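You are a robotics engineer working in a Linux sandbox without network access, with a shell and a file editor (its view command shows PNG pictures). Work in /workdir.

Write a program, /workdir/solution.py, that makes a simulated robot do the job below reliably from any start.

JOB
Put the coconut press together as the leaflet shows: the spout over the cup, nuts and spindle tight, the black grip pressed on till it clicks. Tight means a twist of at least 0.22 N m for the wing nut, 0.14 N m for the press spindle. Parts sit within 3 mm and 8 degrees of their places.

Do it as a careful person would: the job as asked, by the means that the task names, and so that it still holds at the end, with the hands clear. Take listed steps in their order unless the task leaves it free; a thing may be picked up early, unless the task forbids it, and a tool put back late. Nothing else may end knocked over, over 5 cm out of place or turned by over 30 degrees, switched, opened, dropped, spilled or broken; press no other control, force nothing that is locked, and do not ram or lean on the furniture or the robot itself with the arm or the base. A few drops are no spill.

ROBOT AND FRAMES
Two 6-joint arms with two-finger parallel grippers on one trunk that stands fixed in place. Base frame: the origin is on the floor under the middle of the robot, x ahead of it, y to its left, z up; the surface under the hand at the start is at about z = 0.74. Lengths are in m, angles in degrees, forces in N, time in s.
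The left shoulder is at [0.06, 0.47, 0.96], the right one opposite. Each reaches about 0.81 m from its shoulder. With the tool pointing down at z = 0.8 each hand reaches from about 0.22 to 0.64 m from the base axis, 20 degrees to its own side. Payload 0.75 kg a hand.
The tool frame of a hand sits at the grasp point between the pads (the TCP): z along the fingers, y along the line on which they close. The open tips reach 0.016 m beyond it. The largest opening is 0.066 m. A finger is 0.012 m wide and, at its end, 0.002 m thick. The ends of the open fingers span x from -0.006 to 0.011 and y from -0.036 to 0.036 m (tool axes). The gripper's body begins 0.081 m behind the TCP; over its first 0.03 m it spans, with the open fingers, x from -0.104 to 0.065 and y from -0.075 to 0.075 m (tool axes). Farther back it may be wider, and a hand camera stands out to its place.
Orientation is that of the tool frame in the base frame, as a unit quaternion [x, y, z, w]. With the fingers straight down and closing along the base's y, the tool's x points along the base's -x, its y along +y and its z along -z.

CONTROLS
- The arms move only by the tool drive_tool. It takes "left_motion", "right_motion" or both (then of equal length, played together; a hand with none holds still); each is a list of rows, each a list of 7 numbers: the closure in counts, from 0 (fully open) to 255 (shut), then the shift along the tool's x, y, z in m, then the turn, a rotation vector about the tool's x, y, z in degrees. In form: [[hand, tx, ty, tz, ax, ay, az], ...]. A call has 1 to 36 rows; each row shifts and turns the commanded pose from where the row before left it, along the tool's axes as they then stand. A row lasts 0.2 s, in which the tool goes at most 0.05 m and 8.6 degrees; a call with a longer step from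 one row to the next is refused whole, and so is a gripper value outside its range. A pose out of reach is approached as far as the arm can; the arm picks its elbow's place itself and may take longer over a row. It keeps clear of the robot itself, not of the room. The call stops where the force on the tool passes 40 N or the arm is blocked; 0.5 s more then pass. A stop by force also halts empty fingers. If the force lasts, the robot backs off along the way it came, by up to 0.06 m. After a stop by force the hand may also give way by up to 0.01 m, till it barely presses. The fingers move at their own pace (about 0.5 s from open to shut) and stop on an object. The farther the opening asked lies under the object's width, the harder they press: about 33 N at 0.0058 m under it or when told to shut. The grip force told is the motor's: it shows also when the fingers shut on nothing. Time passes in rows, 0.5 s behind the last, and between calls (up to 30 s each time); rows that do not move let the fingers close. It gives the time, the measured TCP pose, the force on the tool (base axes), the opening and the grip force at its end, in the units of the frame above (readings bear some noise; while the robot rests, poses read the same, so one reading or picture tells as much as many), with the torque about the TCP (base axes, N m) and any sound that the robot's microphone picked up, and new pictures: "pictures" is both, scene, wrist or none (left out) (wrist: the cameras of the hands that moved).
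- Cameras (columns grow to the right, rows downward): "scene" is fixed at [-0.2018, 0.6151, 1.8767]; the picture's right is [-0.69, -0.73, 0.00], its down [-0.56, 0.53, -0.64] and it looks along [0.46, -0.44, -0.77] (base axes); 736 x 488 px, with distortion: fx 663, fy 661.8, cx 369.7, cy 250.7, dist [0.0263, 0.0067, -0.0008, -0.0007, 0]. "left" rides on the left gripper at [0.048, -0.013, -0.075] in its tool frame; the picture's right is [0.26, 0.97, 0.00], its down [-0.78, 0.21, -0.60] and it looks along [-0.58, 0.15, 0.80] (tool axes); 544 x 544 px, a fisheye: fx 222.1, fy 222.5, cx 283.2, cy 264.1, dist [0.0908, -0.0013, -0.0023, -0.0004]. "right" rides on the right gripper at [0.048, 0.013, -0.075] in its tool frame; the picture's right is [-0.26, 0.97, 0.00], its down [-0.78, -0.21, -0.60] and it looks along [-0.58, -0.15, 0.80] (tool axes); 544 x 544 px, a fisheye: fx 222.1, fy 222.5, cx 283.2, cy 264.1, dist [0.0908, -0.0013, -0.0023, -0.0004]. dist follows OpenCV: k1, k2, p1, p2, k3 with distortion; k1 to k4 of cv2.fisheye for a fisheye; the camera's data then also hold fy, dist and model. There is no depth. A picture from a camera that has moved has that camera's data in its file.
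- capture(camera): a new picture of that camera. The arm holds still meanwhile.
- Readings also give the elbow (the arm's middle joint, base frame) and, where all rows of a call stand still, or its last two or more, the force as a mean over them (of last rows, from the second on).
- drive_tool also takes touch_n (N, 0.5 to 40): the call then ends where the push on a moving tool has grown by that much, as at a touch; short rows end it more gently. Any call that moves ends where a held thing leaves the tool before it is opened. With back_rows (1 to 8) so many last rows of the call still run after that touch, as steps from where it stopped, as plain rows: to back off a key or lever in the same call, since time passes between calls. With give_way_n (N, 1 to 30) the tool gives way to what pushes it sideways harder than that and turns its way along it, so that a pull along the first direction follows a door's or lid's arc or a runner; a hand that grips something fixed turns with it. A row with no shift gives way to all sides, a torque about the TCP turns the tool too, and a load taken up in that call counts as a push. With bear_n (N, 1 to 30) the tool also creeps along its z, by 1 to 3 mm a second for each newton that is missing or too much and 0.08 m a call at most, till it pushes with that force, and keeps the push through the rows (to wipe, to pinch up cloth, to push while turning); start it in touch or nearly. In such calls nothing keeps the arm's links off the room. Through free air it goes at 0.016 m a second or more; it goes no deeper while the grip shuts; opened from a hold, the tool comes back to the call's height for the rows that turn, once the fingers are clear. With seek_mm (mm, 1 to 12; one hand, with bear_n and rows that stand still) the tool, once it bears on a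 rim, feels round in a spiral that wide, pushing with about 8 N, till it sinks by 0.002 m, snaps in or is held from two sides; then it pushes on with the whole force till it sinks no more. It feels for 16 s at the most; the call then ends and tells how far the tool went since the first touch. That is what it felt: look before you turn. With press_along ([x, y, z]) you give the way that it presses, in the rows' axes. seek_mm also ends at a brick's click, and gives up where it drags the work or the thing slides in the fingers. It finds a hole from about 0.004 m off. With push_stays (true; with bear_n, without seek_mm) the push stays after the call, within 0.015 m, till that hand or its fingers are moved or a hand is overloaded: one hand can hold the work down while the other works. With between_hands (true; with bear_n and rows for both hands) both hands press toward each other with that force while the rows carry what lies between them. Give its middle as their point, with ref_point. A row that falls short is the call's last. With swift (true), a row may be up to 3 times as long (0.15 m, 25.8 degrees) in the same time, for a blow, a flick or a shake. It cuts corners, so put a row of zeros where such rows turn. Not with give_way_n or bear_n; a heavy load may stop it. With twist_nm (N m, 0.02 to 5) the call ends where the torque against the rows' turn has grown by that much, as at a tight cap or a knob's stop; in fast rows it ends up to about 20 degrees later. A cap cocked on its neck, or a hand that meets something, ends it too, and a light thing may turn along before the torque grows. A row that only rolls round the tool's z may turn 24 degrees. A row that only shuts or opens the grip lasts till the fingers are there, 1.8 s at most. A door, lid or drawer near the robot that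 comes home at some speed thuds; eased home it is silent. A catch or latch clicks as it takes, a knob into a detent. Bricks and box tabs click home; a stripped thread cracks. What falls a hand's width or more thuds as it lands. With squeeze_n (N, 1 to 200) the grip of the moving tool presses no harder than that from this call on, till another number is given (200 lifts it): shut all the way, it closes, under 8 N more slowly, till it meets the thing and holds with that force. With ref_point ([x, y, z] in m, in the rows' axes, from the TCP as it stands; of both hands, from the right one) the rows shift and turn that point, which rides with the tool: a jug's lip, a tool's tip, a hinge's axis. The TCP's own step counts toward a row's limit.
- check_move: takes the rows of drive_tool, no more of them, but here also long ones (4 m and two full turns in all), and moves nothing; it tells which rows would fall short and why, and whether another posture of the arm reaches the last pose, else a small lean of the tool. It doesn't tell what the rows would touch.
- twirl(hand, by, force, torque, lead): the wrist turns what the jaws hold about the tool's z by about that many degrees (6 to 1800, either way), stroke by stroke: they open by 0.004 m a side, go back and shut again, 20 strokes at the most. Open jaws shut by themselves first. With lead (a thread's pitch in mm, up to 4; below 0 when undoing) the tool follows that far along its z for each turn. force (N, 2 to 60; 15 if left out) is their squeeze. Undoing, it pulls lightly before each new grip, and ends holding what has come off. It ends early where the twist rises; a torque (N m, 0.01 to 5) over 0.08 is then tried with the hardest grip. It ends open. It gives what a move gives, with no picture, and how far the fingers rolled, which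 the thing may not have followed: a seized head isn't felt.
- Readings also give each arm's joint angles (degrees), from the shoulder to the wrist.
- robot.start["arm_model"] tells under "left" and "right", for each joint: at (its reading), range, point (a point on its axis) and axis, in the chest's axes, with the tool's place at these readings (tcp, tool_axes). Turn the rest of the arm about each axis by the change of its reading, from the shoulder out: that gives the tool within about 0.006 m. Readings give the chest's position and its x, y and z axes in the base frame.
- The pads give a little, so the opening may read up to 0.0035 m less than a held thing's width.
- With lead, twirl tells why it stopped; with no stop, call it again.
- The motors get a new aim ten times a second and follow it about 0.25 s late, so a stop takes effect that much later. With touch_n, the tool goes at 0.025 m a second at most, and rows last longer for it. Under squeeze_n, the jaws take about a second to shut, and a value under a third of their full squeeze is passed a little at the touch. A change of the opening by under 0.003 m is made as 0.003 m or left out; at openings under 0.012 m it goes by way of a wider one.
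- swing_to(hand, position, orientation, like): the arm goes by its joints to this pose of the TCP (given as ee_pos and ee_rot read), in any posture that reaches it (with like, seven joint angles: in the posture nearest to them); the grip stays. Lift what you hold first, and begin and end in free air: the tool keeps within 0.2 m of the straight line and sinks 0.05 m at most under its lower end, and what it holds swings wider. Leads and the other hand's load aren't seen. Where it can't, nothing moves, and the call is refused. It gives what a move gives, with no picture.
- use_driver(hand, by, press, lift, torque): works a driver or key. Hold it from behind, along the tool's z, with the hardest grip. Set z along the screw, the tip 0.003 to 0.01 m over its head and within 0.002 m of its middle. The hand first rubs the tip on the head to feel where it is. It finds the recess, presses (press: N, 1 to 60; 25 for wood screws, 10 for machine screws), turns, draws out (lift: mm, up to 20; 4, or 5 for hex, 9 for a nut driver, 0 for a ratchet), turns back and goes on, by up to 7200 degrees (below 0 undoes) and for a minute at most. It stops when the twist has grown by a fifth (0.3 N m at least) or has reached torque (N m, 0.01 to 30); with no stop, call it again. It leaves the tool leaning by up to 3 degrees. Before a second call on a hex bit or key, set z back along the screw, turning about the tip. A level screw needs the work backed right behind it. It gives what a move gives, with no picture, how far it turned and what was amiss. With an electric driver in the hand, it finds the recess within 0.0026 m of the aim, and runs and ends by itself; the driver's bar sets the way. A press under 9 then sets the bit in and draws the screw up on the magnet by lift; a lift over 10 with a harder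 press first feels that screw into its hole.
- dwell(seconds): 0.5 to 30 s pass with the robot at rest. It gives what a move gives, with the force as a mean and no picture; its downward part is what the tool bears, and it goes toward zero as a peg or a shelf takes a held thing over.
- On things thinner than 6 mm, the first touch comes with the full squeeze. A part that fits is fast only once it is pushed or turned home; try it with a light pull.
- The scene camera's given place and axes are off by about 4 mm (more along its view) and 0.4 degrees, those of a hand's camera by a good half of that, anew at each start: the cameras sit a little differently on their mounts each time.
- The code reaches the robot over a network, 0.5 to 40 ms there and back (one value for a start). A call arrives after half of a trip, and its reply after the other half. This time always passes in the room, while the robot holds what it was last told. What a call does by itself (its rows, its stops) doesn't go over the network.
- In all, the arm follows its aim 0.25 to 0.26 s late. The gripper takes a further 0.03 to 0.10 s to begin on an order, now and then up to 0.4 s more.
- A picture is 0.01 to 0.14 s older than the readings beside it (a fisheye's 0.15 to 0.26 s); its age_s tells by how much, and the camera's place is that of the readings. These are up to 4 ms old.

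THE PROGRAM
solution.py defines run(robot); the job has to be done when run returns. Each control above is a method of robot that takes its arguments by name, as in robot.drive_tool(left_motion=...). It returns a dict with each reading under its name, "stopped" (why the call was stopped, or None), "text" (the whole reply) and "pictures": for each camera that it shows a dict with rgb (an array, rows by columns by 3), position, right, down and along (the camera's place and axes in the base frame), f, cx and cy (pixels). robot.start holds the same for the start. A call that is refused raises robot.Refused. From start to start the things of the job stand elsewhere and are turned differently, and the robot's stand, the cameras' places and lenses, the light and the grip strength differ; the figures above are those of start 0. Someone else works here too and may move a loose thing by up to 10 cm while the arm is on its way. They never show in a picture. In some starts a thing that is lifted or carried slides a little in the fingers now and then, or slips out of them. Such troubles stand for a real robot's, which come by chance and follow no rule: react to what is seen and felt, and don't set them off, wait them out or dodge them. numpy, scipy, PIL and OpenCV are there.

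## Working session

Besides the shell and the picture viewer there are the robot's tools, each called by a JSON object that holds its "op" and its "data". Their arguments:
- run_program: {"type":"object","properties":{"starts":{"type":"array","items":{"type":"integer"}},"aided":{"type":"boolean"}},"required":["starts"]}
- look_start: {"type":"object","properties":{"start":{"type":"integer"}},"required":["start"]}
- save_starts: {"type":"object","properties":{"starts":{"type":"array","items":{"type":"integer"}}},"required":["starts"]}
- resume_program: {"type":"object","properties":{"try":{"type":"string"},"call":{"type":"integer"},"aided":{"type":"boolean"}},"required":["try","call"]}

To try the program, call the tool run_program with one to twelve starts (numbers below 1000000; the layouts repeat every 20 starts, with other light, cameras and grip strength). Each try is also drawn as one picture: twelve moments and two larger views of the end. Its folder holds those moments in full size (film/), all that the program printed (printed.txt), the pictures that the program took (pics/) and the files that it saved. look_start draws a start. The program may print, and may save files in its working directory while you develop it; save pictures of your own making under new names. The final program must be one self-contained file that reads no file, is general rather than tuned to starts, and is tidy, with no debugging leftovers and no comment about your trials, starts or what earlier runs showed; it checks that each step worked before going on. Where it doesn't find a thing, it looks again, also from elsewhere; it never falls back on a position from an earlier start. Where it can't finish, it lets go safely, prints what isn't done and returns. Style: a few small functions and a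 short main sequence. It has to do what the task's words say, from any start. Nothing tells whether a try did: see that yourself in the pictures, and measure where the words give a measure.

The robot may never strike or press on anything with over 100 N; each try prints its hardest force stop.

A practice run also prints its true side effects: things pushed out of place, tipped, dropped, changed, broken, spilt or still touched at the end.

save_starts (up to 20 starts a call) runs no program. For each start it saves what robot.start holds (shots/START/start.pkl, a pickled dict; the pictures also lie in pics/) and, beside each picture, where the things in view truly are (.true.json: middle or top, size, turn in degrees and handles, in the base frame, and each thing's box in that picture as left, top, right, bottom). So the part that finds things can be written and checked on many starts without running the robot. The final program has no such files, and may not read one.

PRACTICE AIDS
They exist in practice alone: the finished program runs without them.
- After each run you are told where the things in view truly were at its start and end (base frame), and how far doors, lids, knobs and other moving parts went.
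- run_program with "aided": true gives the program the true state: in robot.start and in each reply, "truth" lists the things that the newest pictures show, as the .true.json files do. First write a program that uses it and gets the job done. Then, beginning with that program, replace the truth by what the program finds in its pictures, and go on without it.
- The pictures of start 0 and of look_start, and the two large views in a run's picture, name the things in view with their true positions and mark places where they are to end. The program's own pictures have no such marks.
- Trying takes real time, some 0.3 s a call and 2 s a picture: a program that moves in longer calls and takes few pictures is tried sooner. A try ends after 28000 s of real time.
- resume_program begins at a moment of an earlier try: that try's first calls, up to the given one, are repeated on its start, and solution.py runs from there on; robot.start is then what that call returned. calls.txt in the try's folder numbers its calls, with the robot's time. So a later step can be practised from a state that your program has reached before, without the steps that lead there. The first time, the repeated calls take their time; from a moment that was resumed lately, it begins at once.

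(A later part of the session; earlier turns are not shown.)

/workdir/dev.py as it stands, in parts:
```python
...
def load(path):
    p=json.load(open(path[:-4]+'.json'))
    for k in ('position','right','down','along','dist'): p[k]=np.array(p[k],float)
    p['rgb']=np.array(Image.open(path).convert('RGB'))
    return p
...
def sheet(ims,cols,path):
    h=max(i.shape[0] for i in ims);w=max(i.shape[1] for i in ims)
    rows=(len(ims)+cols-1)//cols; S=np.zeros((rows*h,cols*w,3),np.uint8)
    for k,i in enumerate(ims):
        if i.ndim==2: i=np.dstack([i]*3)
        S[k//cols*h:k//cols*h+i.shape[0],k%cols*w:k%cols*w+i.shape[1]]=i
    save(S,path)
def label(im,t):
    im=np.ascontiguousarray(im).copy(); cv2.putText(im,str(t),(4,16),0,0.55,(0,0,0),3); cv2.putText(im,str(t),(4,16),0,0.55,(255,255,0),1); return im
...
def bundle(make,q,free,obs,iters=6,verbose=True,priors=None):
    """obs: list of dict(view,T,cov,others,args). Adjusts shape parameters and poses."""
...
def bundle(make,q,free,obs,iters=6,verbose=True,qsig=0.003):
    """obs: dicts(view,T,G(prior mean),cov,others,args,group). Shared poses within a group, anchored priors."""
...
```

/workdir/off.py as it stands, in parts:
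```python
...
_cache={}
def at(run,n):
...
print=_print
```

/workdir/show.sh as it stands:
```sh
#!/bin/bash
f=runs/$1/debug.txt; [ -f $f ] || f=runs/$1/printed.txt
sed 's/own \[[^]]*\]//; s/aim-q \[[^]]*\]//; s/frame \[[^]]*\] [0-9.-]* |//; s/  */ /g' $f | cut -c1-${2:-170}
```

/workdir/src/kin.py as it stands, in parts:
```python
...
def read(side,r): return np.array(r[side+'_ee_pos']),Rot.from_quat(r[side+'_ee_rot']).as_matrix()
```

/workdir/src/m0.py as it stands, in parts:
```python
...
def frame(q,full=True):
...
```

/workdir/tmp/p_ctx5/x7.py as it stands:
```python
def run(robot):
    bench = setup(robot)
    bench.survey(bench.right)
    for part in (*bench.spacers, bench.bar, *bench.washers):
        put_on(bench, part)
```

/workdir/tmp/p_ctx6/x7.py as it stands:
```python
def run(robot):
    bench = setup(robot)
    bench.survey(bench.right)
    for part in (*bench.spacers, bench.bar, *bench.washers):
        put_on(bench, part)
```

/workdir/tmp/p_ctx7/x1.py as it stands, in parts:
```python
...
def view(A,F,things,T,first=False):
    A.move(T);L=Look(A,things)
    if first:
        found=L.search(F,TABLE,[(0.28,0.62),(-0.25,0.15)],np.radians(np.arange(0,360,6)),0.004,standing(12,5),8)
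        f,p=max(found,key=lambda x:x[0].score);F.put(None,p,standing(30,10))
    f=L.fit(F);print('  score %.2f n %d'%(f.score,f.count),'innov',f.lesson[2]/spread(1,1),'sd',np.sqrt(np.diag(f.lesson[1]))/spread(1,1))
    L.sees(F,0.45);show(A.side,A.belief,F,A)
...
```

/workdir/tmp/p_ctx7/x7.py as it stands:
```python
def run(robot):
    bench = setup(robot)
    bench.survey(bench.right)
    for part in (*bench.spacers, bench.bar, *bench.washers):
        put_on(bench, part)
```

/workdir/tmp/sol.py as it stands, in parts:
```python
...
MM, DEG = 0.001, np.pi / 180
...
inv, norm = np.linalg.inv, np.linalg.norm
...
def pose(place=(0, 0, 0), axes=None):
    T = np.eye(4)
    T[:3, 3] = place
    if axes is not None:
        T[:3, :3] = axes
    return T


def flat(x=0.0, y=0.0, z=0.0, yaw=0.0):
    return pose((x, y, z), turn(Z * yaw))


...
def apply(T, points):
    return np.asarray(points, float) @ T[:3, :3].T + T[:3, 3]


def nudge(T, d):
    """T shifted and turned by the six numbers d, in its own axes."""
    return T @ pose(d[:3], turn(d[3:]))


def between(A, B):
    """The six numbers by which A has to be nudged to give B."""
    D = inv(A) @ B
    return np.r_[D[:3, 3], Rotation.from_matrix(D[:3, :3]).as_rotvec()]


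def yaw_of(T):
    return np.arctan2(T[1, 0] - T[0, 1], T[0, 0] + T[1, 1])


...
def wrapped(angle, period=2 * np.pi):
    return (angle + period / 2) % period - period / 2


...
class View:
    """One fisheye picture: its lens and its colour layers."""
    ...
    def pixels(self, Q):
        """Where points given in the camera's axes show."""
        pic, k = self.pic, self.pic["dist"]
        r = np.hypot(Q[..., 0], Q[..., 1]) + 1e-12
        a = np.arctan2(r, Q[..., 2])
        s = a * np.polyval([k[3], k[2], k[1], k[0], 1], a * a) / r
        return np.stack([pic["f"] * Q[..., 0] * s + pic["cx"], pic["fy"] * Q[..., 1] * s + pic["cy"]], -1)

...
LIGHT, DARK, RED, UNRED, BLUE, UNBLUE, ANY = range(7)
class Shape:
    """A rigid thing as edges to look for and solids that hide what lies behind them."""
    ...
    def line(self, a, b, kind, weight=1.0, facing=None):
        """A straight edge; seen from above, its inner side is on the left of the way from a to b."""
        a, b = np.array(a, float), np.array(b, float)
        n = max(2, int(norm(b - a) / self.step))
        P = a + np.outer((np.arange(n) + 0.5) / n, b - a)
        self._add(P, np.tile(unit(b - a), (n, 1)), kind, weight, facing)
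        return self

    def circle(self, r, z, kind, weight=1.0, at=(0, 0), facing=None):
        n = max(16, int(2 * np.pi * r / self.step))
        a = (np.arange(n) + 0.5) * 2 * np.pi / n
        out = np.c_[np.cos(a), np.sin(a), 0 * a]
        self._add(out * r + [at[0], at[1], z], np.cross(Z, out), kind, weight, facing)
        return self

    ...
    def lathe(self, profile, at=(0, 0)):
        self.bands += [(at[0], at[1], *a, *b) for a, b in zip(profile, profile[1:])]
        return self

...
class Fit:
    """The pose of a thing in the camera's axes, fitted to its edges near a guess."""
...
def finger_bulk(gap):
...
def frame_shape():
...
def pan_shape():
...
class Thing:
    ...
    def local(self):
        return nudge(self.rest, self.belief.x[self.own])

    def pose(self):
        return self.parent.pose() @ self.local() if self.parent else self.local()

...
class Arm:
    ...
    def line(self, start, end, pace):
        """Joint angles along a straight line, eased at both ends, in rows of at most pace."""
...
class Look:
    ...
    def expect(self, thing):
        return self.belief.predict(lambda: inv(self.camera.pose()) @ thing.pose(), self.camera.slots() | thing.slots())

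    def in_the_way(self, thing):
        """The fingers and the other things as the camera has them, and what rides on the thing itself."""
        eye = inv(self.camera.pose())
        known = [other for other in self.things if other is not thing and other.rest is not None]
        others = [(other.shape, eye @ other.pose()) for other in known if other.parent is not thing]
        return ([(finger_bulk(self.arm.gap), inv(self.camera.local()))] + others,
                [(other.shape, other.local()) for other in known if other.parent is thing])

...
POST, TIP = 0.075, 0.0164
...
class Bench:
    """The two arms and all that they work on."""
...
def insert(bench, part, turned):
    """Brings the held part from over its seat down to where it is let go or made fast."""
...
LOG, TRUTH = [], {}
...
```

```bash
cd /workdir; cat > tmp/pan2.py <<'E'
from off import *
import off,glob,os
obs=[]
for d in sorted(glob.glob('runs/02[468]_*')):
    run=os.path.basename(d)
    if not os.path.exists(d+'/debug.txt'): continue
    txt=open(d+'/debug.txt').read().split('PART drip pan')[1].split('PART basket')[0]
    ns=sorted({int(l.split()[0][1:]) for l in txt.splitlines() if 'sees drip pan' in l})
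    off._cache.clear()
    for n in ns:
        b,look=at(run,n)
        t=[t for t in TRUTH['now'] if 'drip' in t['name']][0]; f=[t for t in TRUTH['now'] if 'frame' in t['name']]
        pan=b.pan; guess,slope,cov=look.expect(pan)
        F=Fit(look.view,pan.shape,guess,cov+np.diag(np.r_[1e-3,1e-3,1e-3,.02,.02,.001]**2),*look.in_the_way(pan))
        ef=wrapped(yaw_of(b.frame.pose())-f[0]['yaw']*DEG) if f else 0
        e=wrapped(yaw_of(look.camera.pose()@F.T)-t['yaw']*DEG-ef)
        obs.append(dict(pic=look.view.pic,T=F.T@flat(yaw=-e),gap=look.arm.gap,mount=inv(look.camera.local()),frame=inv(look.camera.pose())@b.frame.pose(),name=(run,n),where='H' if pan.parent is b.left else 'F' if pan.parent else 'T'))
pickle.dump(obs,open('tmp/pobs.pkl','wb')); print(len(obs))
E
timeout 400 python3 tmp/pan2.py; cat > tmp/pan3.py <<'E'
from off import *
obs=pickle.load(open('tmp/pobs.pkl','rb'))
ims=[]
for o in obs[1::5][:24]:
    v=View(o['pic']); T=o['T']
    c=v.pixels(apply(T,(0,-0.06,0.014))); d=norm(apply(T,(0,-0.06,0.014))); r=int(222*0.028/d)
    # view of the plane of the spout, pan's axes
    g=np.stack(np.meshgrid(np.linspace(-.02,.02,240),np.linspace(-.035,-.085,300),[0.0133]),-1)[:,:,0]
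    im=v.at(o['pic']['rgb'],v.pixels(apply(T,g)))
    for x in(-.0035,.0035): 
        for y in range(0,300,30): cv2.circle(im,(int((x+.02)/.04*240),y),1,(0,255,0),-1)
    ims.append(label(im,'%s %s%d'%(o['name'][0][-2:],o['where'],o['name'][1])))
sheet(ims,6,'tmp/a.png')
E
timeout 100 python3 tmp/pan3.py
```

```text
128
```

View /workdir/tmp/a.png

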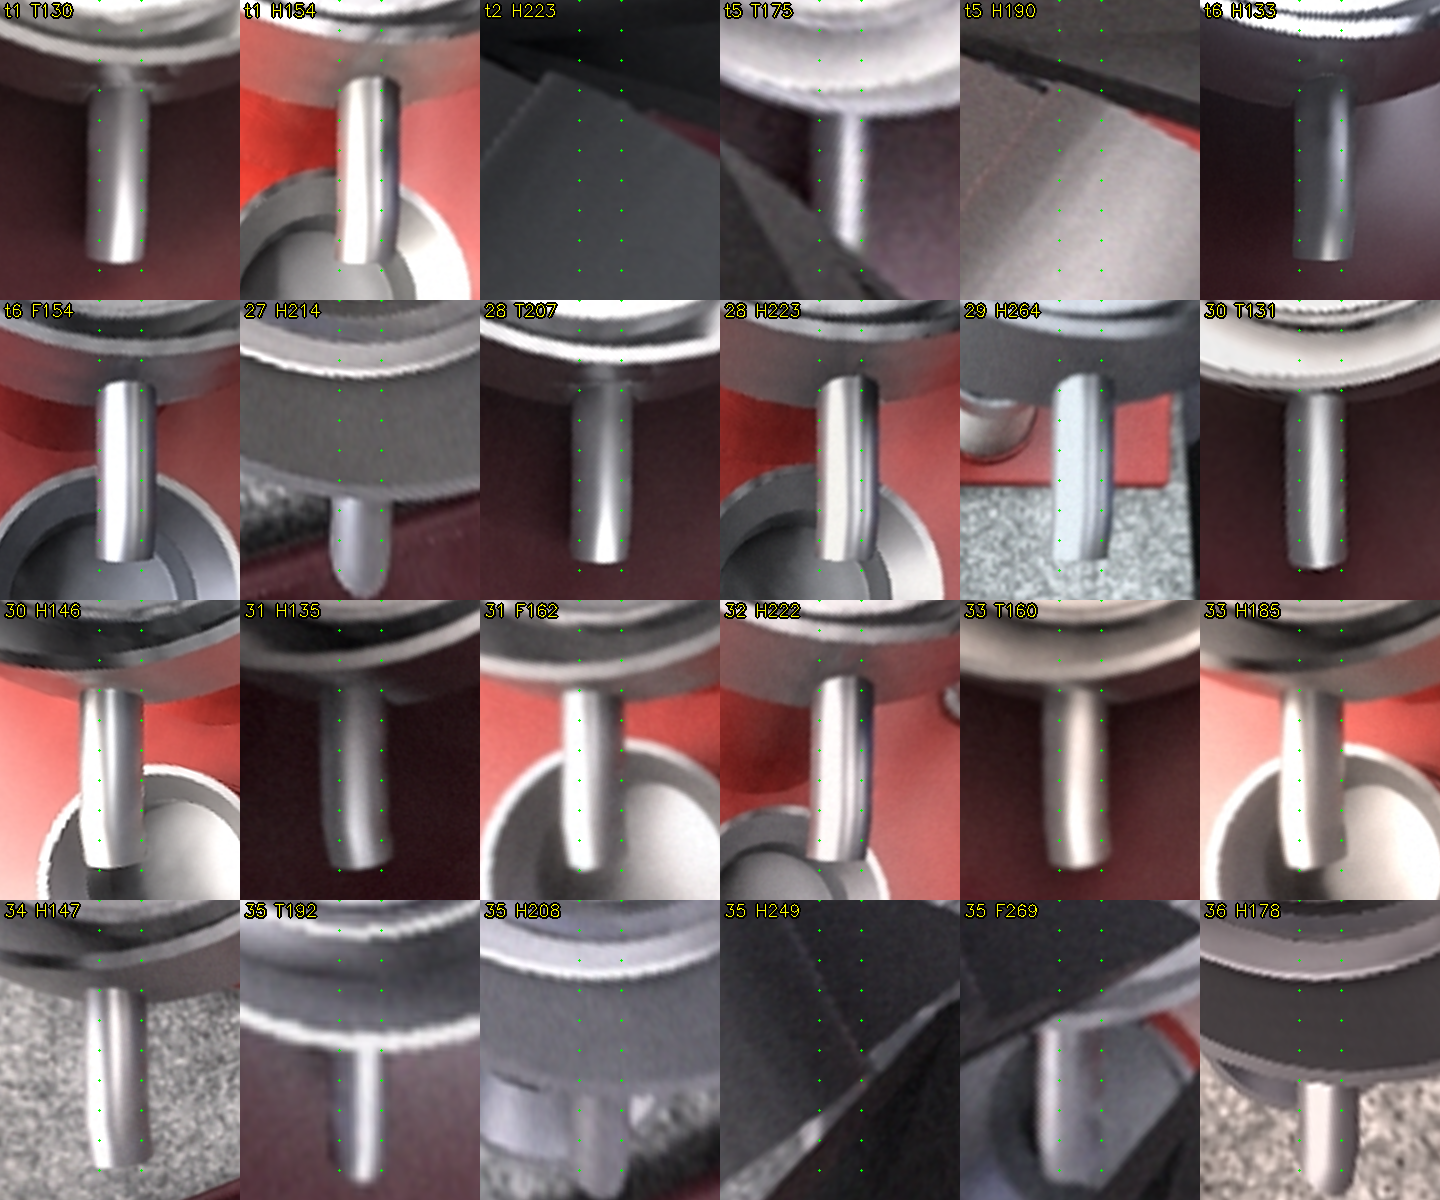

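```bash
cd /workdir; cat > tmp/pan4.py <<'E'
from off import *
obs=pickle.load(open('tmp/pobs.pkl','rb'))
FS=frame_shape()
for o in obs:
    o['view']=View(o['pic']); o['view'].rgb=o['pic']['rgb']; o['others']=[(finger_bulk(o['gap']),o['mount']),(FS,o['frame'])]
    o['cov']=np.diag(np.r_[1e-3,1e-3,1e-3,.02,.02,.012]**2); o['T0']=o['T']
def make(q,w=1.5,step=.003):
    shape = Shape(0.003).circle(0.052, 0.028, LIGHT).circle(0.0497, 0.028, DARK)
    shape.circle(0.0383, 0.0127, ANY, 0.5).circle(0.0515, 0.0103, ANY, 0.5)
    spout = np.vstack([np.linspace((0, -0.053, q['z0']), (0, -0.067, q['z1']), 8),np.linspace((0, -0.069, q['z1']), (0, -0.075, q['z2']), 4)])
    shape.tubes += [(spout, np.tile(-Y * side, (12, 1)), q['r'], ANY, w) for side in (1, -1)]
    shape.line((-0.0025, q['ye'], 0.0138), (0.0025, q['ye'], 0.0138), ANY)
    return shape.lathe(MM * np.array([(0, 10.3), (51.5, 10.3), (52, 28), (49.7, 28), (49.5, 12.3), (0, 12.3)]))
q=dict(z0=.0146,z1=.0133,z2=.0118,r=.005,ye=-.078)
q=bundle(make,q,list(q),[dict(o) for o in obs[::2]],6)
rng=np.random.default_rng(1)
for name,sh in (('old',pan_shape()),('new',make(q)),('new w3',make(q,3))):
    R=[]
    for o in obs:
        for d in (-3,3):
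            f=Fit(o['view'],sh,o['T0']@flat(yaw=d*DEG),np.diag(np.r_[1e-3,1e-3,1e-3,.02,.02,.06]**2),o['others'])
            if f.cov[5,5]<(1*DEG)**2: R.append((between(o['T0'],f.T)[5]/DEG,f.score))
    R=np.array(R); print(name,len(R),'mean %.2f rms %.2f'%(R[:,0].mean(),np.sqrt((R[:,0]**2).mean())),np.percentile(abs(R[:,0]),[50,90,95,99,100]),R[:,1].mean(),flush=True)
E
ulimit -v 3300000; timeout 500 python3 tmp/pan4.py
```

```text
score 0.606 z0=15.47~0.26 z1=15.14~0.32 z2=14.24~0.36 r=4.76~0.02 ye=-78.71~0.07
old 227 mean 0.06 rms 1.69 [0.96 2.86 3.52 4.98 6.62] 0.5935851255013794
new 227 mean 0.15 rms 1.47 [0.47 2.85 3.76 4.62 5.4 ] 0.6166156830636487
new w3 228 mean 0.10 rms 1.39 [0.45 2.7  3.66 4.5  5.39] 0.6264428021325531
```

```bash
cd /workdir; cat > tmp/pan5.py <<'E'
from off import *
obs=pickle.load(open('tmp/pobs.pkl','rb'))
FS=frame_shape()
def make(r,kinds,w=1.5,z=(.0155,.0151,.013)):
    shape = Shape(0.003).circle(0.052, 0.028, LIGHT).circle(0.0497, 0.028, DARK)
    shape.circle(0.0383, 0.0127, ANY, 0.5).circle(0.0515, 0.0103, ANY, 0.5)
    spout = np.vstack([np.linspace((0, -0.053, z[0]), (0, -0.067, z[1]), 8),np.linspace((0, -0.069, z[1]), (0, -0.075, z[2]), 4)])
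    shape.tubes += [(spout, np.tile(-Y * side, (12, 1)), r, k, w) for side in (1, -1) for k in kinds]
    shape.line((-0.0025, -.0787, 0.0138), (0.0025, -.0787, 0.0138), ANY)
    return shape.lathe(MM * np.array([(0, 10.3), (51.5, 10.3), (52, 28), (49.7, 28), (49.5, 12.3), (0, 12.3)]))
V={'any4.8':make(.0048,[ANY],2),'any5':make(.005,[ANY],2),'light':make(.0048,[LIGHT],2),'light+unred':make(.0048,[LIGHT,UNRED]),'any+unred':make(.0048,[ANY,UNRED]),'unred':make(.005,[UNRED],3),'light+any':make(.0048,[LIGHT,ANY])}
R={k:[] for k in V}
for o in obs:
    v=View(o['pic']); others=[(finger_bulk(o['gap']),o['mount']),(FS,o['frame'])]
    for name,sh in V.items():
        for d in (-3,3):
            f=Fit(v,sh,o['T']@flat(yaw=d*DEG),np.diag(np.r_[1e-3,1e-3,1e-3,.02,.02,.06]**2),others)
            if f.cov[5,5]<(1.5*DEG)**2: R[name].append((between(o['T'],f.T)[5]/DEG,f.score,o['name'],o['where']))
for name,r in R.items():
    e=np.array([x[0] for x in r]); print(name,len(e),'mean %.2f rms %.2f'%(e.mean(),np.sqrt((e**2).mean())),np.percentile(abs(e),[50,80,90,95,99,100]),'%.2f %.2f'%(np.mean([x[1] for x in r]),np.min([x[1] for x in r])))
    print('   ',[(x[2][0][-2:],x[3]+str(x[2][1]),round(float(x[0]),1)) for x in r if abs(x[0])>2.8][:24])
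E
ulimit -v 3300000; timeout 550 python3 tmp/pan5.py
```

```text
any4.8 228 mean 0.16 rms 1.63 [0.5  1.36 3.24 4.25 5.31 5.45] 0.61 0.44
    [('t2', 'T210', 3.8), ('t2', 'T212', 4.4), ('t2', 'F244', -4.9), ('t2', 'F244', 5.4), ('t5', 'T175', 3.9), ('t5', 'T177', 4.4), ('27', 'T197', 4.5), ('27', 'T199', 4.6), ('27', 'H209', 4.2), ('27', 'H216', 3.5), ('33', 'H175', 2.8), ('34', 'H149', -5.3), ('34', 'H151', -3.2), ('35', 'T192', 3.5), ('35', 'T194', 3.7), ('35', 'H201', 3.8), ('35', 'F236', -3.6), ('35', 'F238', -3.8), ('35', 'H253', 3.2), ('36', 'T162', 4.3), ('36', 'T164', -3.8), ('36', 'T164', 4.6), ('36', 'H176', -3.2), ('36', 'H178', 5.3)]
any5 228 mean 0.29 rms 1.77 [0.63 2.04 3.52 4.36 5.08 5.62] 0.59 0.43
    [('t2', 'T210', 4.0), ('t2', 'T212', 4.5), ('t2', 'F244', -5.2), ('t2', 'F244', 5.6), ('t5', 'T175', 4.1), ('t5', 'T177', 4.5), ('27', 'T197', 4.6), ('27', 'T199', 4.8), ('27', 'H212', 3.0), ('27', 'H216', 3.6), ('30', 'H142', 4.4), ('30', 'H144', 2.9), ('31', 'H138', 3.4), ('31', 'H142', 2.9), ('31', 'F162', 3.7), ('32', 'T208', 2.9), ('33', 'H175', 3.1), ('33', 'H179', 2.8), ('33', 'F188', 3.6), ('34', 'H147', 3.5), ('35', 'T192', 3.6), ('35', 'T194', 3.9), ('35', 'H201', 4.0), ('35', 'H208', -5.2)]
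light 226 mean -0.20 rms 1.86 [0.68 1.93 3.72 4.31 5.63 6.25] 0.58 0.41
    [('t2', 'T210', 3.8), ('t2', 'T212', 4.4), ('t5', 'T177', 4.3), ('27', 'T197', 4.5), ('27', 'T199', 4.6), ('27', 'H209', 4.3), ('30', 'H142', -4.3), ('30', 'H142', 4.1), ('30', 'H144', 3.7), ('30', 'H146', -4.4), ('30', 'H146', 3.9), ('30', 'H164', -4.3), ('30', 'H164', 4.1), ('30', 'F167', -4.1), ('31', 'H138', -3.2), ('31', 'F162', -4.3), ('32', 'T208', 2.8), ('32', 'H220', -2.8), ('33', 'H175', -6.0), ('33', 'H177', -5.5), ('33', 'H179', -6.3), ('33', 'H185', -5.7), ('33', 'F188', -5.2), ('34', 'H147', -3.5)]
light+unred 226 mean -0.08 rms 1.43 [0.5  1.07 2.1  3.56 5.11 6.08] 0.55 0.38
    [('t2', 'T212', 4.3), ('t5', 'T177', 4.3), ('27', 'H232', 5.1), ('27', 'F235', -5.6), ('30', 'H142', -4.5), ('30', 'H142', 4.1), ('31', 'H138', -3.2), ('33', 'H175', -6.1), ('34', 'H147', -3.5), ('35', 'T192', 3.5), ('35', 'H201', 3.8), ('35', 'H208', -5.0), ('35', 'H208', 4.9), ('35', 'F236', -3.6), ('36', 'H176', -3.2), ('36', 'H178', -3.2), ('36', 'H180', -4.1), ('36', 'H195', -3.0), ('36', 'F198', -2.9)]
any+unred 229 mean 0.14 rms 1.40 [0.47 0.88 2.79 3.76 4.47 5.31] 0.57 0.41
    [('t2', 'T210', 3.8), ('t2', 'T212', 4.4), ('t5', 'T175', 3.9), ('t5', 'T177', 4.3), ('27', 'T197', 4.5), ('27', 'H212', 2.9), ('27', 'H216', 3.5), ('35', 'T192', 3.5), ('35', 'T194', 3.7), ('35', 'H201', 3.8), ('35', 'H208', -5.1), ('35', 'H208', 3.1), ('35', 'F236', -3.6), ('35', 'F238', -3.8), ('35', 'H249', 3.5), ('35', 'H253', 3.2), ('36', 'T162', 4.2), ('36', 'H176', -3.2), ('36', 'H178', 5.3), ('36', 'H180', -4.2), ('36', 'H180', 4.5), ('36', 'H195', -3.0), ('36', 'F198', -2.9)]
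unred 222 mean -0.01 rms 1.21 [0.41 0.95 2.08 3.29 4.34 4.82] 0.52 0.36
    [('27', 'H216', 3.9), ('27', 'H232', -4.7), ('27', 'H232', 4.8), ('27', 'F235', -4.0), ('30', 'H142', 4.0), ('35', 'H208', 3.4), ('35', 'H223', -3.7), ('35', 'F226', 3.1), ('35', 'F236', -3.4), ('35', 'F269', 3.5), ('36', 'H178', -3.7), ('36', 'H180', -4.4), ('36', 'H195', -3.3), ('36', 'F198', -3.3)]
light+any 229 mean 0.11 rms 1.53 [0.55 1.25 2.79 3.88 4.79 7.34] 0.59 0.42
    [('t2', 'T210', 3.8), ('t2', 'T212', 4.3), ('t2', 'F244', -5.1), ('t5', 'T175', 3.9), ('t5', 'T177', 4.3), ('27', 'T197', 4.5), ('27', 'T199', 4.6), ('27', 'H209', 4.2), ('34', 'H147', -3.5), ('35', 'T192', 3.5), ('35', 'T194', 3.7), ('35', 'H201', 3.8), ('35', 'H208', 4.9), ('35', 'F236', -3.6), ('35', 'H249', 7.3), ('35', 'H253', 3.2), ('36', 'T162', 4.3), ('36', 'T164', 4.6), ('36', 'H176', -3.2), ('36', 'H178', -3.2), ('36', 'H180', -4.1), ('36', 'H195', -3.0), ('36', 'F198', -2.9)]
```

```bash
cd /workdir; cat > tmp/pan6.py <<'E'
from off import *
obs=pickle.load(open('tmp/pobs.pkl','rb'))
FS=frame_shape()
def make(r,kinds,z=(.0155,.0142)):
    shape = Shape(0.003).circle(0.052, 0.028, LIGHT).circle(0.0497, 0.028, DARK)
    shape.circle(0.0383, 0.0127, ANY, 0.5).circle(0.0515, 0.0103, ANY, 0.5)
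    spout = np.linspace((0, -0.053, z[0]), (0, -0.075, z[1]), 12)
    shape.tubes += [(spout, np.tile(-Y * side, (12, 1)), r, k, w) for side in (1, -1) for k,w in kinds]
    shape.line((-0.0025, -.0787, 0.0138), (0.0025, -.0787, 0.0138), ANY)
    return shape.lathe(MM * np.array([(0, 10.3), (51.5, 10.3), (52, 28), (49.7, 28), (49.5, 12.3), (0, 12.3)]))
V={'u2':make(.005,[(UNRED,2)]),'u2 a.7':make(.005,[(UNRED,2),(ANY,.7)]),'u3':make(.005,[(UNRED,3)])}
R={k:[] for k in V}; last=None
for o in obs:
    first=o['where']=='T' or last=='T'; last=o['where']
    if not first: continue
    v=View(o['pic']); others=[(finger_bulk(o['gap']),o['mount']),(FS,o['frame'])]
    for name,sh in V.items():
        for d in (-3,0,3):
            f=Fit(v,sh,o['T']@flat(yaw=d*DEG),np.diag(np.r_[1e-3,1e-3,1e-3,.02,.02,.06]**2),others)
            R[name].append((between(o['T'],f.T)[5]/DEG,f.score,o['name'],o['where'],np.sqrt(f.cov[5,5])/DEG))
for name,r in R.items():
    e=np.array([x[0] for x in r if x[4]<1.5]); print(name,len(e),len(r),'mean %.2f rms %.2f'%(e.mean(),np.sqrt((e**2).mean())),np.percentile(abs(e),[50,80,90,95,99,100]),'%.2f %.2f'%(np.mean([x[1] for x in r]),np.min([x[1] for x in r])))
    print('   ',[(x[2][0][-2:],x[3]+str(x[2][1]),round(float(x[0]),1),round(float(x[4]),1)) for x in r if abs(x[0])>2][:24])
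E
ulimit -v 3300000; timeout 550 python3 tmp/pan6.py
```

```text
u2 129 135 mean -0.03 rms 0.64 [0.38 0.69 0.93 1.03 2.48 3.19] 0.60 0.51
    [('t2', 'H219', -3.0, 3.4), ('t2', 'H219', 3.0, 3.4), ('t5', 'H183', -3.0, 3.4), ('t5', 'H183', 3.0, 3.4), ('32', 'T208', 2.9, 0.4), ('32', 'T210', 3.2, 0.4)]
u2 a.7 129 135 mean -0.00 rms 0.81 [0.43 0.83 1.02 1.21 3.46 4.  ] 0.59 0.49
    [('t2', 'H219', -3.0, 3.4), ('t2', 'H219', 3.0, 3.4), ('t5', 'T175', 4.0, 0.4), ('t5', 'H183', -3.0, 3.4), ('t5', 'H183', 3.0, 3.4), ('32', 'T208', 3.0, 0.3), ('35', 'T192', 3.6, 0.3)]
u3 129 135 mean -0.09 rms 0.53 [0.36 0.72 0.93 1.02 1.05 1.44] 0.57 0.48
    [('t2', 'H219', -3.0, 3.4), ('t2', 'H219', 3.0, 3.4), ('t5', 'H183', -3.0, 3.4), ('t5', 'H183', 3.0, 3.4)]
```

```bash
cd /workdir; cat > tmp/pan7.py <<'E'
import pickle,glob,sys,numpy as np
sys.path.insert(0,'p'); from a_geometry import *
np.set_printoptions(suppress=True,precision=1,linewidth=200)
names=['frame','pan','basket','plunger','strainer','cup','bar','star','spindle','sp1','sp2','w1','w2','n1','n2']
R={}
for d in sorted(glob.glob('runs/02[468]_*')):
    try: s,L=pickle.load(open(d+'/log.pkl','rb'))
    except Exception: continue
    seen={}
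    for e in L:
        if 'state' not in e: continue
        st=e['state']
        for i,(p,rest) in enumerate(st['things'][:15]):
            if p in(17,18):
                k=seen[i]=seen.get(i,0)+1
                if k==2: R.setdefault(names[i],[]).append((d[-2:],rest,st['x'],i))
    del L
import inspect
exec(open('tmp/sol.py').read().split('def run(robot)')[0])
class F:
    start=pickle.load(open('shots/0/start.pkl','rb'))
b=Bench(F); things=[b.frame]+b.parts
for name,rows in R.items():
    D=[]
    for run,rest,x,i in rows:
        now=nudge(rest,x[things[i].own]); pinch=pose(Z*(TIP-things[i].depth/2))
        d=between(pinch,now@inv(rest)@pinch)
        D.append(np.r_[(now[:3,3]-rest[:3,3])*1e3,d[3:]/DEG])
        if name in('pan','basket'): sys.stdout.write('   %s %s %s local %s\n'%(name,run,D[-1],now[:3,3]*1e3))
    D=np.array(D); sys.stdout.write('%-9s mean %s sd %s\n'%(name,D.mean(0),D.std(0)))
E
timeout 300 python3 tmp/pan7.py
```

```text
cup       mean [-0.2  0.  -0.1  0.   0.  -0. ] sd [0.5 0.4 0.4 0.1 0.1 0. ]
strainer  mean [-0.2 -0.4  0.3  0.1 -0.1 -0. ] sd [0.5 0.5 0.5 0.3 0.2 0. ]
   pan t1 [-0.1 -0.5  1.6 -0.1  0.4 -1.2] local [11.  51.1 34.1]
   pan t2 [-0.3 -0.2  0.3  0.2  0.1  0.1] local [-1.3 50.3 33.4]
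   pan t5 [-0.3 -0.7  0.7  0.8  0.1  0.1] local [-1.3 50.  34.9]
   pan t6 [ 1.  -0.5  0.8  0.1 -0.1 -1.7] local [11.7 50.3 33.6]
   pan 27 [-1.7  1.2  1.7 -1.6  0.6 -1.9] local [ -3.9 -50.   34.7]
   pan 28 [ 0.8 -0.4  0.6  0.2 -0.1 -0.9] local [12.  50.3 34. ]
   pan 29 [ 0.7 -0.6  1.1  0.3  0.  -0.8] local [11.  50.6 33.7]
   pan 30 [ 1.9  0.1 -0.1 -0.2 -0.1  2.9] local [ 12.7 -49.9  32.6]
   pan 31 [ 0.5 -0.7  1.2 -0.3 -0.1  3.2] local [ 12.  -50.   34.4]
   pan 32 [-0.9 -0.5  1.5  0.2  0.1 -0.6] local [11.2 50.4 34.2]
   pan 33 [ 1.2  0.5 -0.1 -0.1 -0.3  3.2] local [ 12.9 -49.8  33.6]
   pan 34 [ 1.8  1.3  0.4 -0.5 -0.2  2.8] local [ 13.3 -49.8  33.1]
   pan 35 [-2.   0.6  0.6 -0.8  0.4 -3.3] local [ -3.8 -50.1  35.1]
   pan 36 [ 2.8  0.6  0.8  0.2  0.1 -1. ] local [  2.5 -50.8  34.9]
   pan 37 [ 0.8 -0.8  1.1  0.5 -0.2 -1.3] local [11.8 50.2 33.6]
pan       mean [ 0.4 -0.   0.8 -0.1  0.  -0. ] sd [1.3 0.7 0.5 0.5 0.2 2. ]
   basket t1 [ 0.8  0.3  0.  -0.3  0.2 -0. ] local [ 4.7 34.9 71.6]
   basket t2 [ 1.3  0.2  0.2 -0.4  0.2 -0. ] local [ 4.8 35.3 71.6]
   basket t5 [ 1.   0.5  0.6 -0.   0.3 -0. ] local [-6.3 34.9 71.3]
   basket t6 [ 1.1  1.1  0.2 -0.9  0.3 -0.2] local [-7.1 35.5 71.2]
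   basket 27 [ 1.1  0.9  0.5 -0.7  0.2 -0. ] local [ 4.  35.4 71.8]
   basket 28 [-0.1 -1.8  1.3  0.9  0.3  0.1] local [-7.3 33.9 71.7]
   basket 29 [ 0.6 -0.3  0.5  0.   0.1 -0. ] local [ 4.9 34.7 71.6]
   basket 30 [-0.1  0.3  0.4  0.1 -0.2  0. ] local [ 3.7 34.5 73.4]
   basket 31 [ 0.9 -2.   0.9  1.4 -0.2  0.2] local [-8.1 33.3 72.3]
   basket 32 [ 0.9  1.   0.  -0.5  0.1  0.1] local [ 15.5 -34.6  72.6]
   basket 33 [ 1.6  1.1 -0.2 -0.5 -0.  -0. ] local [ 3.9 35.7 71.7]
   basket 34 [ 0.6 -0.4  0.1 -0.2  0.  -0. ] local [ 4.5 34.7 72.4]
   basket 35 [-0.5  0.1 -0.1  0.2 -0.2  0. ] local [ 3.6 34.5 73. ]
   basket 36 [ 1.1 -0.4  0.3  0.4 -0.   0. ] local [  4.  -35.2  72.5]
   basket 37 [ 1.   0.1  0.7 -0.5 -0.5  0.1] local [ 15.  -34.1  72.1]
basket    mean [ 0.8  0.1  0.4 -0.1  0.1  0. ] sd [0.5 0.9 0.4 0.6 0.2 0.1]
plunger   mean [-0.1 -0.2  0.7 -0.3 -0.2 -0.1] sd [0.4 0.4 0.2 0.3 0.6 0.1]
sp1       mean [-0.4  0.3  0.3  0.3 -0.2 -0. ] sd [0.3 0.5 0.8 0.3 0.5 0. ]
sp2       mean [-0.5 -0.   1.   0.1  0.3 -0. ] sd [0.2 0.5 0.6 0.2 0.3 0. ]
bar       mean [-0.1 -0.2  0.1  0.3 -0.2 -0.1] sd [0.4 0.6 0.3 0.6 0.1 0.2]
w1        mean [ 0.1 -0.  -0.3 -0.1 -1.  -0. ] sd [0.4 0.6 0.9 1.2 2.3 0. ]
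w2        mean [ 0.  -0.2 -0.3 -0.2 -0.9 -0. ] sd [0.6 0.6 0.9 1.1 2.8 0. ]
n1        mean [ 0.5  0.2 -0.9 -0.   0.2  0.2] sd [0.4 0.7 0.5 0.3 0.4 0.3]
n2        mean [ 0.7 -0.  -1.  -0.   0.3  0.1] sd [0.3 0.5 0.4 0.3 0.3 0.3]
spindle   mean [ 1.   0.4 -0.4 -0.2  0.8  0. ] sd [0.4 0.6 0.6 0.3 0.3 0. ]
star      mean [-0.2  0.7  0.  -1.1 -0.8  0.1] sd [0.6 0.6 0.3 0.7 0.7 0.3]
```

```bash
cd /workdir; cat > tmp/pan8.py <<'E'
import pickle,glob,sys,numpy as np
from scipy.spatial.transform import Rotation
for d in sorted(glob.glob('runs/02[468]_*')):
    try: s,L=pickle.load(open(d+'/log.pkl','rb'))
    except Exception: continue
    out=[];on=False
    for e in L:
        if 'state' not in e: continue
        p,rest=e['state']['things'][1]
        t=[t for t in e['reply'].get('truth') or [] if 'drip' in t['name']]
        if t and (p==17 or not on):
            R=Rotation.from_quat(e['reply']['left_ee_rot']).as_matrix(); ty=np.degrees(np.arctan2(R[1,1],R[0,1]))
            if p==17: on=True; out.append('%.0f(%.0f)'%(t[0]['yaw'],(t[0]['yaw']-ty+180)%360-180))
            else: out=['%.0f ->'%t[0]['yaw']]
    print(d[5:],*out)
    del L
E
timeout 300 python3 tmp/pan8.py; ./show.sh 028_start35 250 | grep -B3 -A3 "cannot reach"; python3 - <<'E'
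import sys; sys.path.insert(0,'/workdir')
from dev import *
rows('028_start35',223,231,'left')
E
```

```text
024_start1 -91 -> -90(-129) 165(-127) 165(-126) 165(-126) 164(-127)
024_start2 -89 -> -90(-49) 144(-48) 144(-48) 144(-48) 144(-48)
024_start5 -90 -> -91(-57) -176(-56) -177(-57) -177(-57) -178(-58)
024_start6 -84 -> -83(-126) -180(-126) -180(-126) -179(-126) -180(-126)
026_start27 -94 -> -90(-81) 158(-80) 158(-82) 158(-82) 159(-81)
026_start28 -82 -> -82(-123) 179(-124) 179(-123) 179(-124) 179(-123)
026_start29 -93 -> -92(-119) 176(-120) 175(-121) 176(-120) 176(-120)
026_start30 -101 -> -104(123) 155(123) 155(123) 154(123) 155(123)
026_start31 -86 -> -89(121) 161(122) 160(121) 161(122) 160(121)
028_start32 -85 -> -87(-127) 173(-127) 173(-126) 173(-127) 173(-127)
028_start33 -83 -> -85(131) 149(129) 148(128) 149(129) 148(129)
028_start34 -92 -> -95(128) 157(128) 156(128) 156(128) 156(128)
028_start35 -94 -> -91(-79) 152(-78) 151(-79) 151(-79) 150(-79) 148(60) 154(60) 154(61) 154(61) 154(61)
028_start36 -88 -> -92(-100) 144(-99) 144(-99) 145(-98) 144(-100)
028_start37 -89 -> -88(-123) -178(-122) -179(-122) -179(-123) -178(-122)
 #226 sees frame True 0.86/0.23 moved [0.26 0.17 0.2 ] | err [-3.8 -0.4 0.6] tilt 0.0 true 0
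 #226 sees drip pan True 0.54/0.80 moved [-0.25 0.66 -0.15] | err [-10.6 -12. 0.4] tilt 0.2 true 0
 left at [-0.24 0.64 -0.15] tilt 0.2 ('TRUE', [0.356, -0.036, 0.819], 150.0, 0, [0.805, 0.833])
Starting over: the left hand cannot reach [0.41 0.1 0.93]
 #232 sees frame True 0.68/0.67 moved [-0.03 0. -0.03] | err [-3.9 -0.3 0.3] tilt 0.1 true 0
 grip cost 10.7 lean 10 [-57.45 50.98 51.98 -4.84 79.55 -59.66] [-57.46 51.25 51.47 -4.85 79.86 -59.63]
 #236 sees drip pan True 0.75/0.78 moved [-0.88 0.22 -0.08] | err [-11.7 -11.6 0.2] tilt 0.1 true 0
223 drive_tool 373.1 [308.2 -99.2 841.3] F [2.6, -8.3, 0.3] T [0.05, 0.06, -0.01] gap 1.8 [69.4, 59.9, 0.0, 34.4, -9.5, 76.7, -150.9] 
224 drive_tool 374.4 [307.9 -98.1 841.9] F [-1.6, 2.9, -1.2] T [-0.09, 0.0, -0.02] gap 14.8 [69.4, 59.9, 0.0, 34.3, -9.5, 77.0, -150.9] 
225 drive_tool 376.4 [301.6 -83.8 864.9] F [2.3, -7.3, -1.2] T [0.07, 0.05, -0.01] gap 14.8 [69.5, 53.3, 0.0, 42.8, -9.6, 75.6, -150.6] 
226 drive_tool 377.1 [301.6 -83.8 865. ] F [2.6, -6.7, -0.1] T [0.07, 0.08, 0.01] gap 14.8 [69.5, 53.2, 0.0, 42.8, -9.6, 75.6, -150.6] 
227 drive_tool 378.2 [301.6 -83.8 865.3] F [2.6, -6.7, -0.5] T [0.05, 0.05, -0.02] gap 14.8 [69.5, 53.2, 0.0, 42.9, -9.6, 75.6, -150.6] 
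228 drive_tool 380.3 [299.7 -80.1 904.5] F [1.6, -2.1, -1.4] T [-0.06, -0.06, -0.02] gap 14.8 [69.6, 50.5, 0.0, 40.6, -9.6, 80.3, -151.1] 
229 drive_tool 382.4 [ 281.   -37.4 1023.4] F [0.7, -1.5, -1.6] T [-0.04, 0.04, 0.02] gap 14.8 [69.9, 37.1, 0.0, 42.4, -9.5, 92.0, -152.1] 
230 drive_tool 390.0 [ 322.5   19.4 1058.3] F [1.7, -3.4, 1.5] T [0.06, 0.08, 0.02] gap 14.8 [61.3, 17.7, 0.0, 69.4, -4.4, 71.2, -12.9] 
231 drive_tool 392.3 [ 326.6   24.4 1061.3] F [1.3, -3.5, 0.8] T [0.0, 0.02, -0.01] gap 14.8 [60.5, 16.3, 0.0, 71.2, -3.7, 69.5, -0.1] 
```

```bash
cd /workdir; ./show.sh 028_start36 200 | grep -B32 -A28 "JUMP spacer" | cut -c1-150
```

```text
 #296 sees basket True 0.69/0.57 moved [-0.29 0.14 0.72] | err [ 2.8 -5.9 0.6] tilt 0.1 true 0
 down to 15.0: [-1.11 0.98 13.33] tilt 0.6 ('TRUE', [0.328, -0.016, 0.895], 90.0, 1, [0.876, 0.915])
 sink [ 0.16 -1.64 9.13] [ 1.7 -0.7 0.2]
 sink [-0.09 0.1 3.16] [ 0.7 -1.2 0.4]
 sink [ 0.7 -1.5 1.71] [-1.8 4.1 -1.4]
 sink [ 1.61 -1.19 0.42] [ 1.6 -2.6 8.3]
 #301 sees plunger True 0.65/0.74 moved [-0.57 0.23 -0.36] | err [ 2.9 -5.9 0.8] tilt 0.8 true 0
 #301 sees frame True 0.78/0.38 moved [ 0.7 -0.29 -0.17] | err [ 3.7 -6.9 0.1] tilt 0.2 true 0
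 #301 sees basket True 0.67/0.53 moved [-0.23 0.17 0.43] | err [ 3.3 -6. 0.9] tilt 0.1 true 0
 down to 0.0: [ 0.67 -0.88 -0.12] tilt 0.8 ('TRUE', [0.33, -0.018, 0.882], 90.0, 0, [0.863, 0.901])
 #304 sees frame True 0.70/0.52 moved [-0.34 -0.18 -0.02] | err [ 3.2 -5.9 0.3] tilt 0.1 true 0
 #304 sees plunger True 0.66/0.89 moved [ 0.48 -0.87 0.22] | err [ 2.3 -6. 1.1] tilt 0.5 true 0
 left at [ 0.47 -0.84 0.23] tilt 0.5 ('TRUE', [0.33, -0.018, 0.882], 90.0, 0, [0.863, 0.901])
CHECKPOINT plunger 305 t=505
 spot cross bar [ 568.13 -288.19] 0.85 True
 spot star grip [ 397.78 -354.71] 0.89 True
 spot spindle [ 492.64 -347.22] 0.59 True
 spot spacer [ 494.67 -201.9 ] 0.73 True
 spot spacer [ 494.69 -201.9 ] 0.71 False
 spot spacer [ 493.77 -256.98] 0.68 True
 spot washer [ 423.82 -255.83] 0.82 True
 spot washer [ 423.81 -255.84] 0.83 False
 spot washer [ 424.63 -200.96] 0.81 True
 spot wing nut [ 348.8 -276.56] 0.72 True
 spot wing nut [ 348.81 -276.55] 0.73 False
 spot wing nut [ 349.82 -204.69] 0.68 True
PART spacer
 grip cost 3.6 lean 0 [31.45 44.43 75.08 3.12 59.5 -8.85] [ 50.61 36.93 62.07 3.1 80.01 -122.04]
 #314 sees spacer True 0.64/1.00 moved [ 0.82 -0.28 -0.04] | err [ 0.5 -7.2 -0. ] tilt 0.0 true 0
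 #316 sees spacer True 0.70/1.00 moved [-0.23 0.11 -0.06] | err [ 0.3 -7.1 -0.1] tilt 0.0 true 0
#320 shut: tcp [ 497.62 -198.93 783.51] gap 18.2 F [1.4 1.3 6.1] T [-0.04 0.14 -0.01] miss [0.24 1.03 0.21] [0.21 0.05 0.03]
 #322 sees spacer True 0.69/0.87 moved [-0.24 0.29 0.68] | err [ 0.4 -7.6 1.2] tilt 0.8 true 0
 JUMP spacer 0.40 -> 0.58 [-0.15 -0.05 -5.06 0.23 -0.18 -0.01]
 #325 sees spacer True 0.58/0.87 moved [-0.02 0.01 -0.08] | err [ 0.3 -5.3 0.9] tilt 0.3 true 1
 #325 sees frame True 0.60/0.66 moved [ 1.63 1.15 -0.08] | err [ 4.6 -4.9 0.3] tilt 0.2 true 0
CHECKPOINT spacer brought 326 t=556
 #327 sees spacer True 0.66/0.87 moved [ 0.06 -0.02 0.32] | err [ 2.1 -7.3 1.4] tilt 0.4 true 1
 #327 sees frame True 0.71/0.42 moved [-0.49 -0.19 -0.15] | err [ 4.1 -5.1 0.1] tilt 0.2 true 0
 #329 sees spacer True 0.67/0.87 moved [0.09 0.09 0.04] | err [ 2.7 -6.3 1.3] tilt 0.0 true 1
 #329 sees frame True 0.72/0.42 moved [ 0.07 0.53 -0.03] | err [ 4.2 -4.5 0.1] tilt 0.2 true 0
 hover [-0.34 0.49 73.03] tilt 0.5
 sink [-0.34 0.49 73.03] [ 1.7 1.7 -1. ]
 sink [-0.83 0.08 75.21] [-1.6 -3.6 -1.4]
 sink [-0.33 0.81 72.2 ] [-4.3 -4.3 -2. ]
 sink [ 0.07 -0. 67.02] [3.3 4.6 1.1]
 sink [-0.03 -0.42 62.82] [4.1 4. 0.8]
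 #336 sees spacer True 0.67/0.87 moved [ 0.02 0. -0.05] | err [ 2.9 -6.7 1.9] tilt 0.5 true 1
 #336 sees frame True 0.70/0.41 moved [-0.35 -0.45 -0.03] | err [ 3.8 -5. 0. ] tilt 0.2 true 0
 down to 62.0: [ 0.18 -0.01 62.88] tilt 0.5 ('TRUE', [0.392, -0.055, 0.957], 43.0, 1, [0.936, 0.977])
 sink [ 0.24 -0.49 11.44] [-0.3 -0.4 0.7]
 sink [ 0.25 -0.36 7.55] [-2.2 -3.1 -2.3]
 sink [ 0.27 -0.33 4.86] [-3.6 -4.4 -0.9]
 sink [-0.03 -0.72 2.73] [-2.3 -3.5 -0.8]
 #341 sees spacer True 0.49/0.76 moved [-0.18 -0.06 -0.16] | err [ 2.6 -7.4 1.6] tilt 0.7 true 1
 #341 sees frame True 0.66/0.38 moved [-0.08 -0.14 0.09] | err [ 3.7 -6.1 0.1] tilt 0.2 true 0
 down to 2.0: [ 0.1 -0.47 2.42] tilt 0.7 ('TRUE', [0.392, -0.055, 0.897], 43.0, 1, [0.876, 0.917])
 #344 sees frame True 0.68/0.46 moved [ 0.26 0.18 -0.09] | err [ 4. -6. 0.] tilt 0.2 true 0
 #344 sees spacer True 0.53/0.86 moved [-0.16 -0.25 -0.44] | err [ 1.8 -6.9 -0.4] tilt 0.6 true 0
 left at [-0.14 -0.24 -0.42] tilt 0.6 ('TRUE', [0.393, -0.055, 0.895], 43.0, 0, [0.875, 0.915])
CHECKPOINT spacer 345 t=587
PART spacer
```

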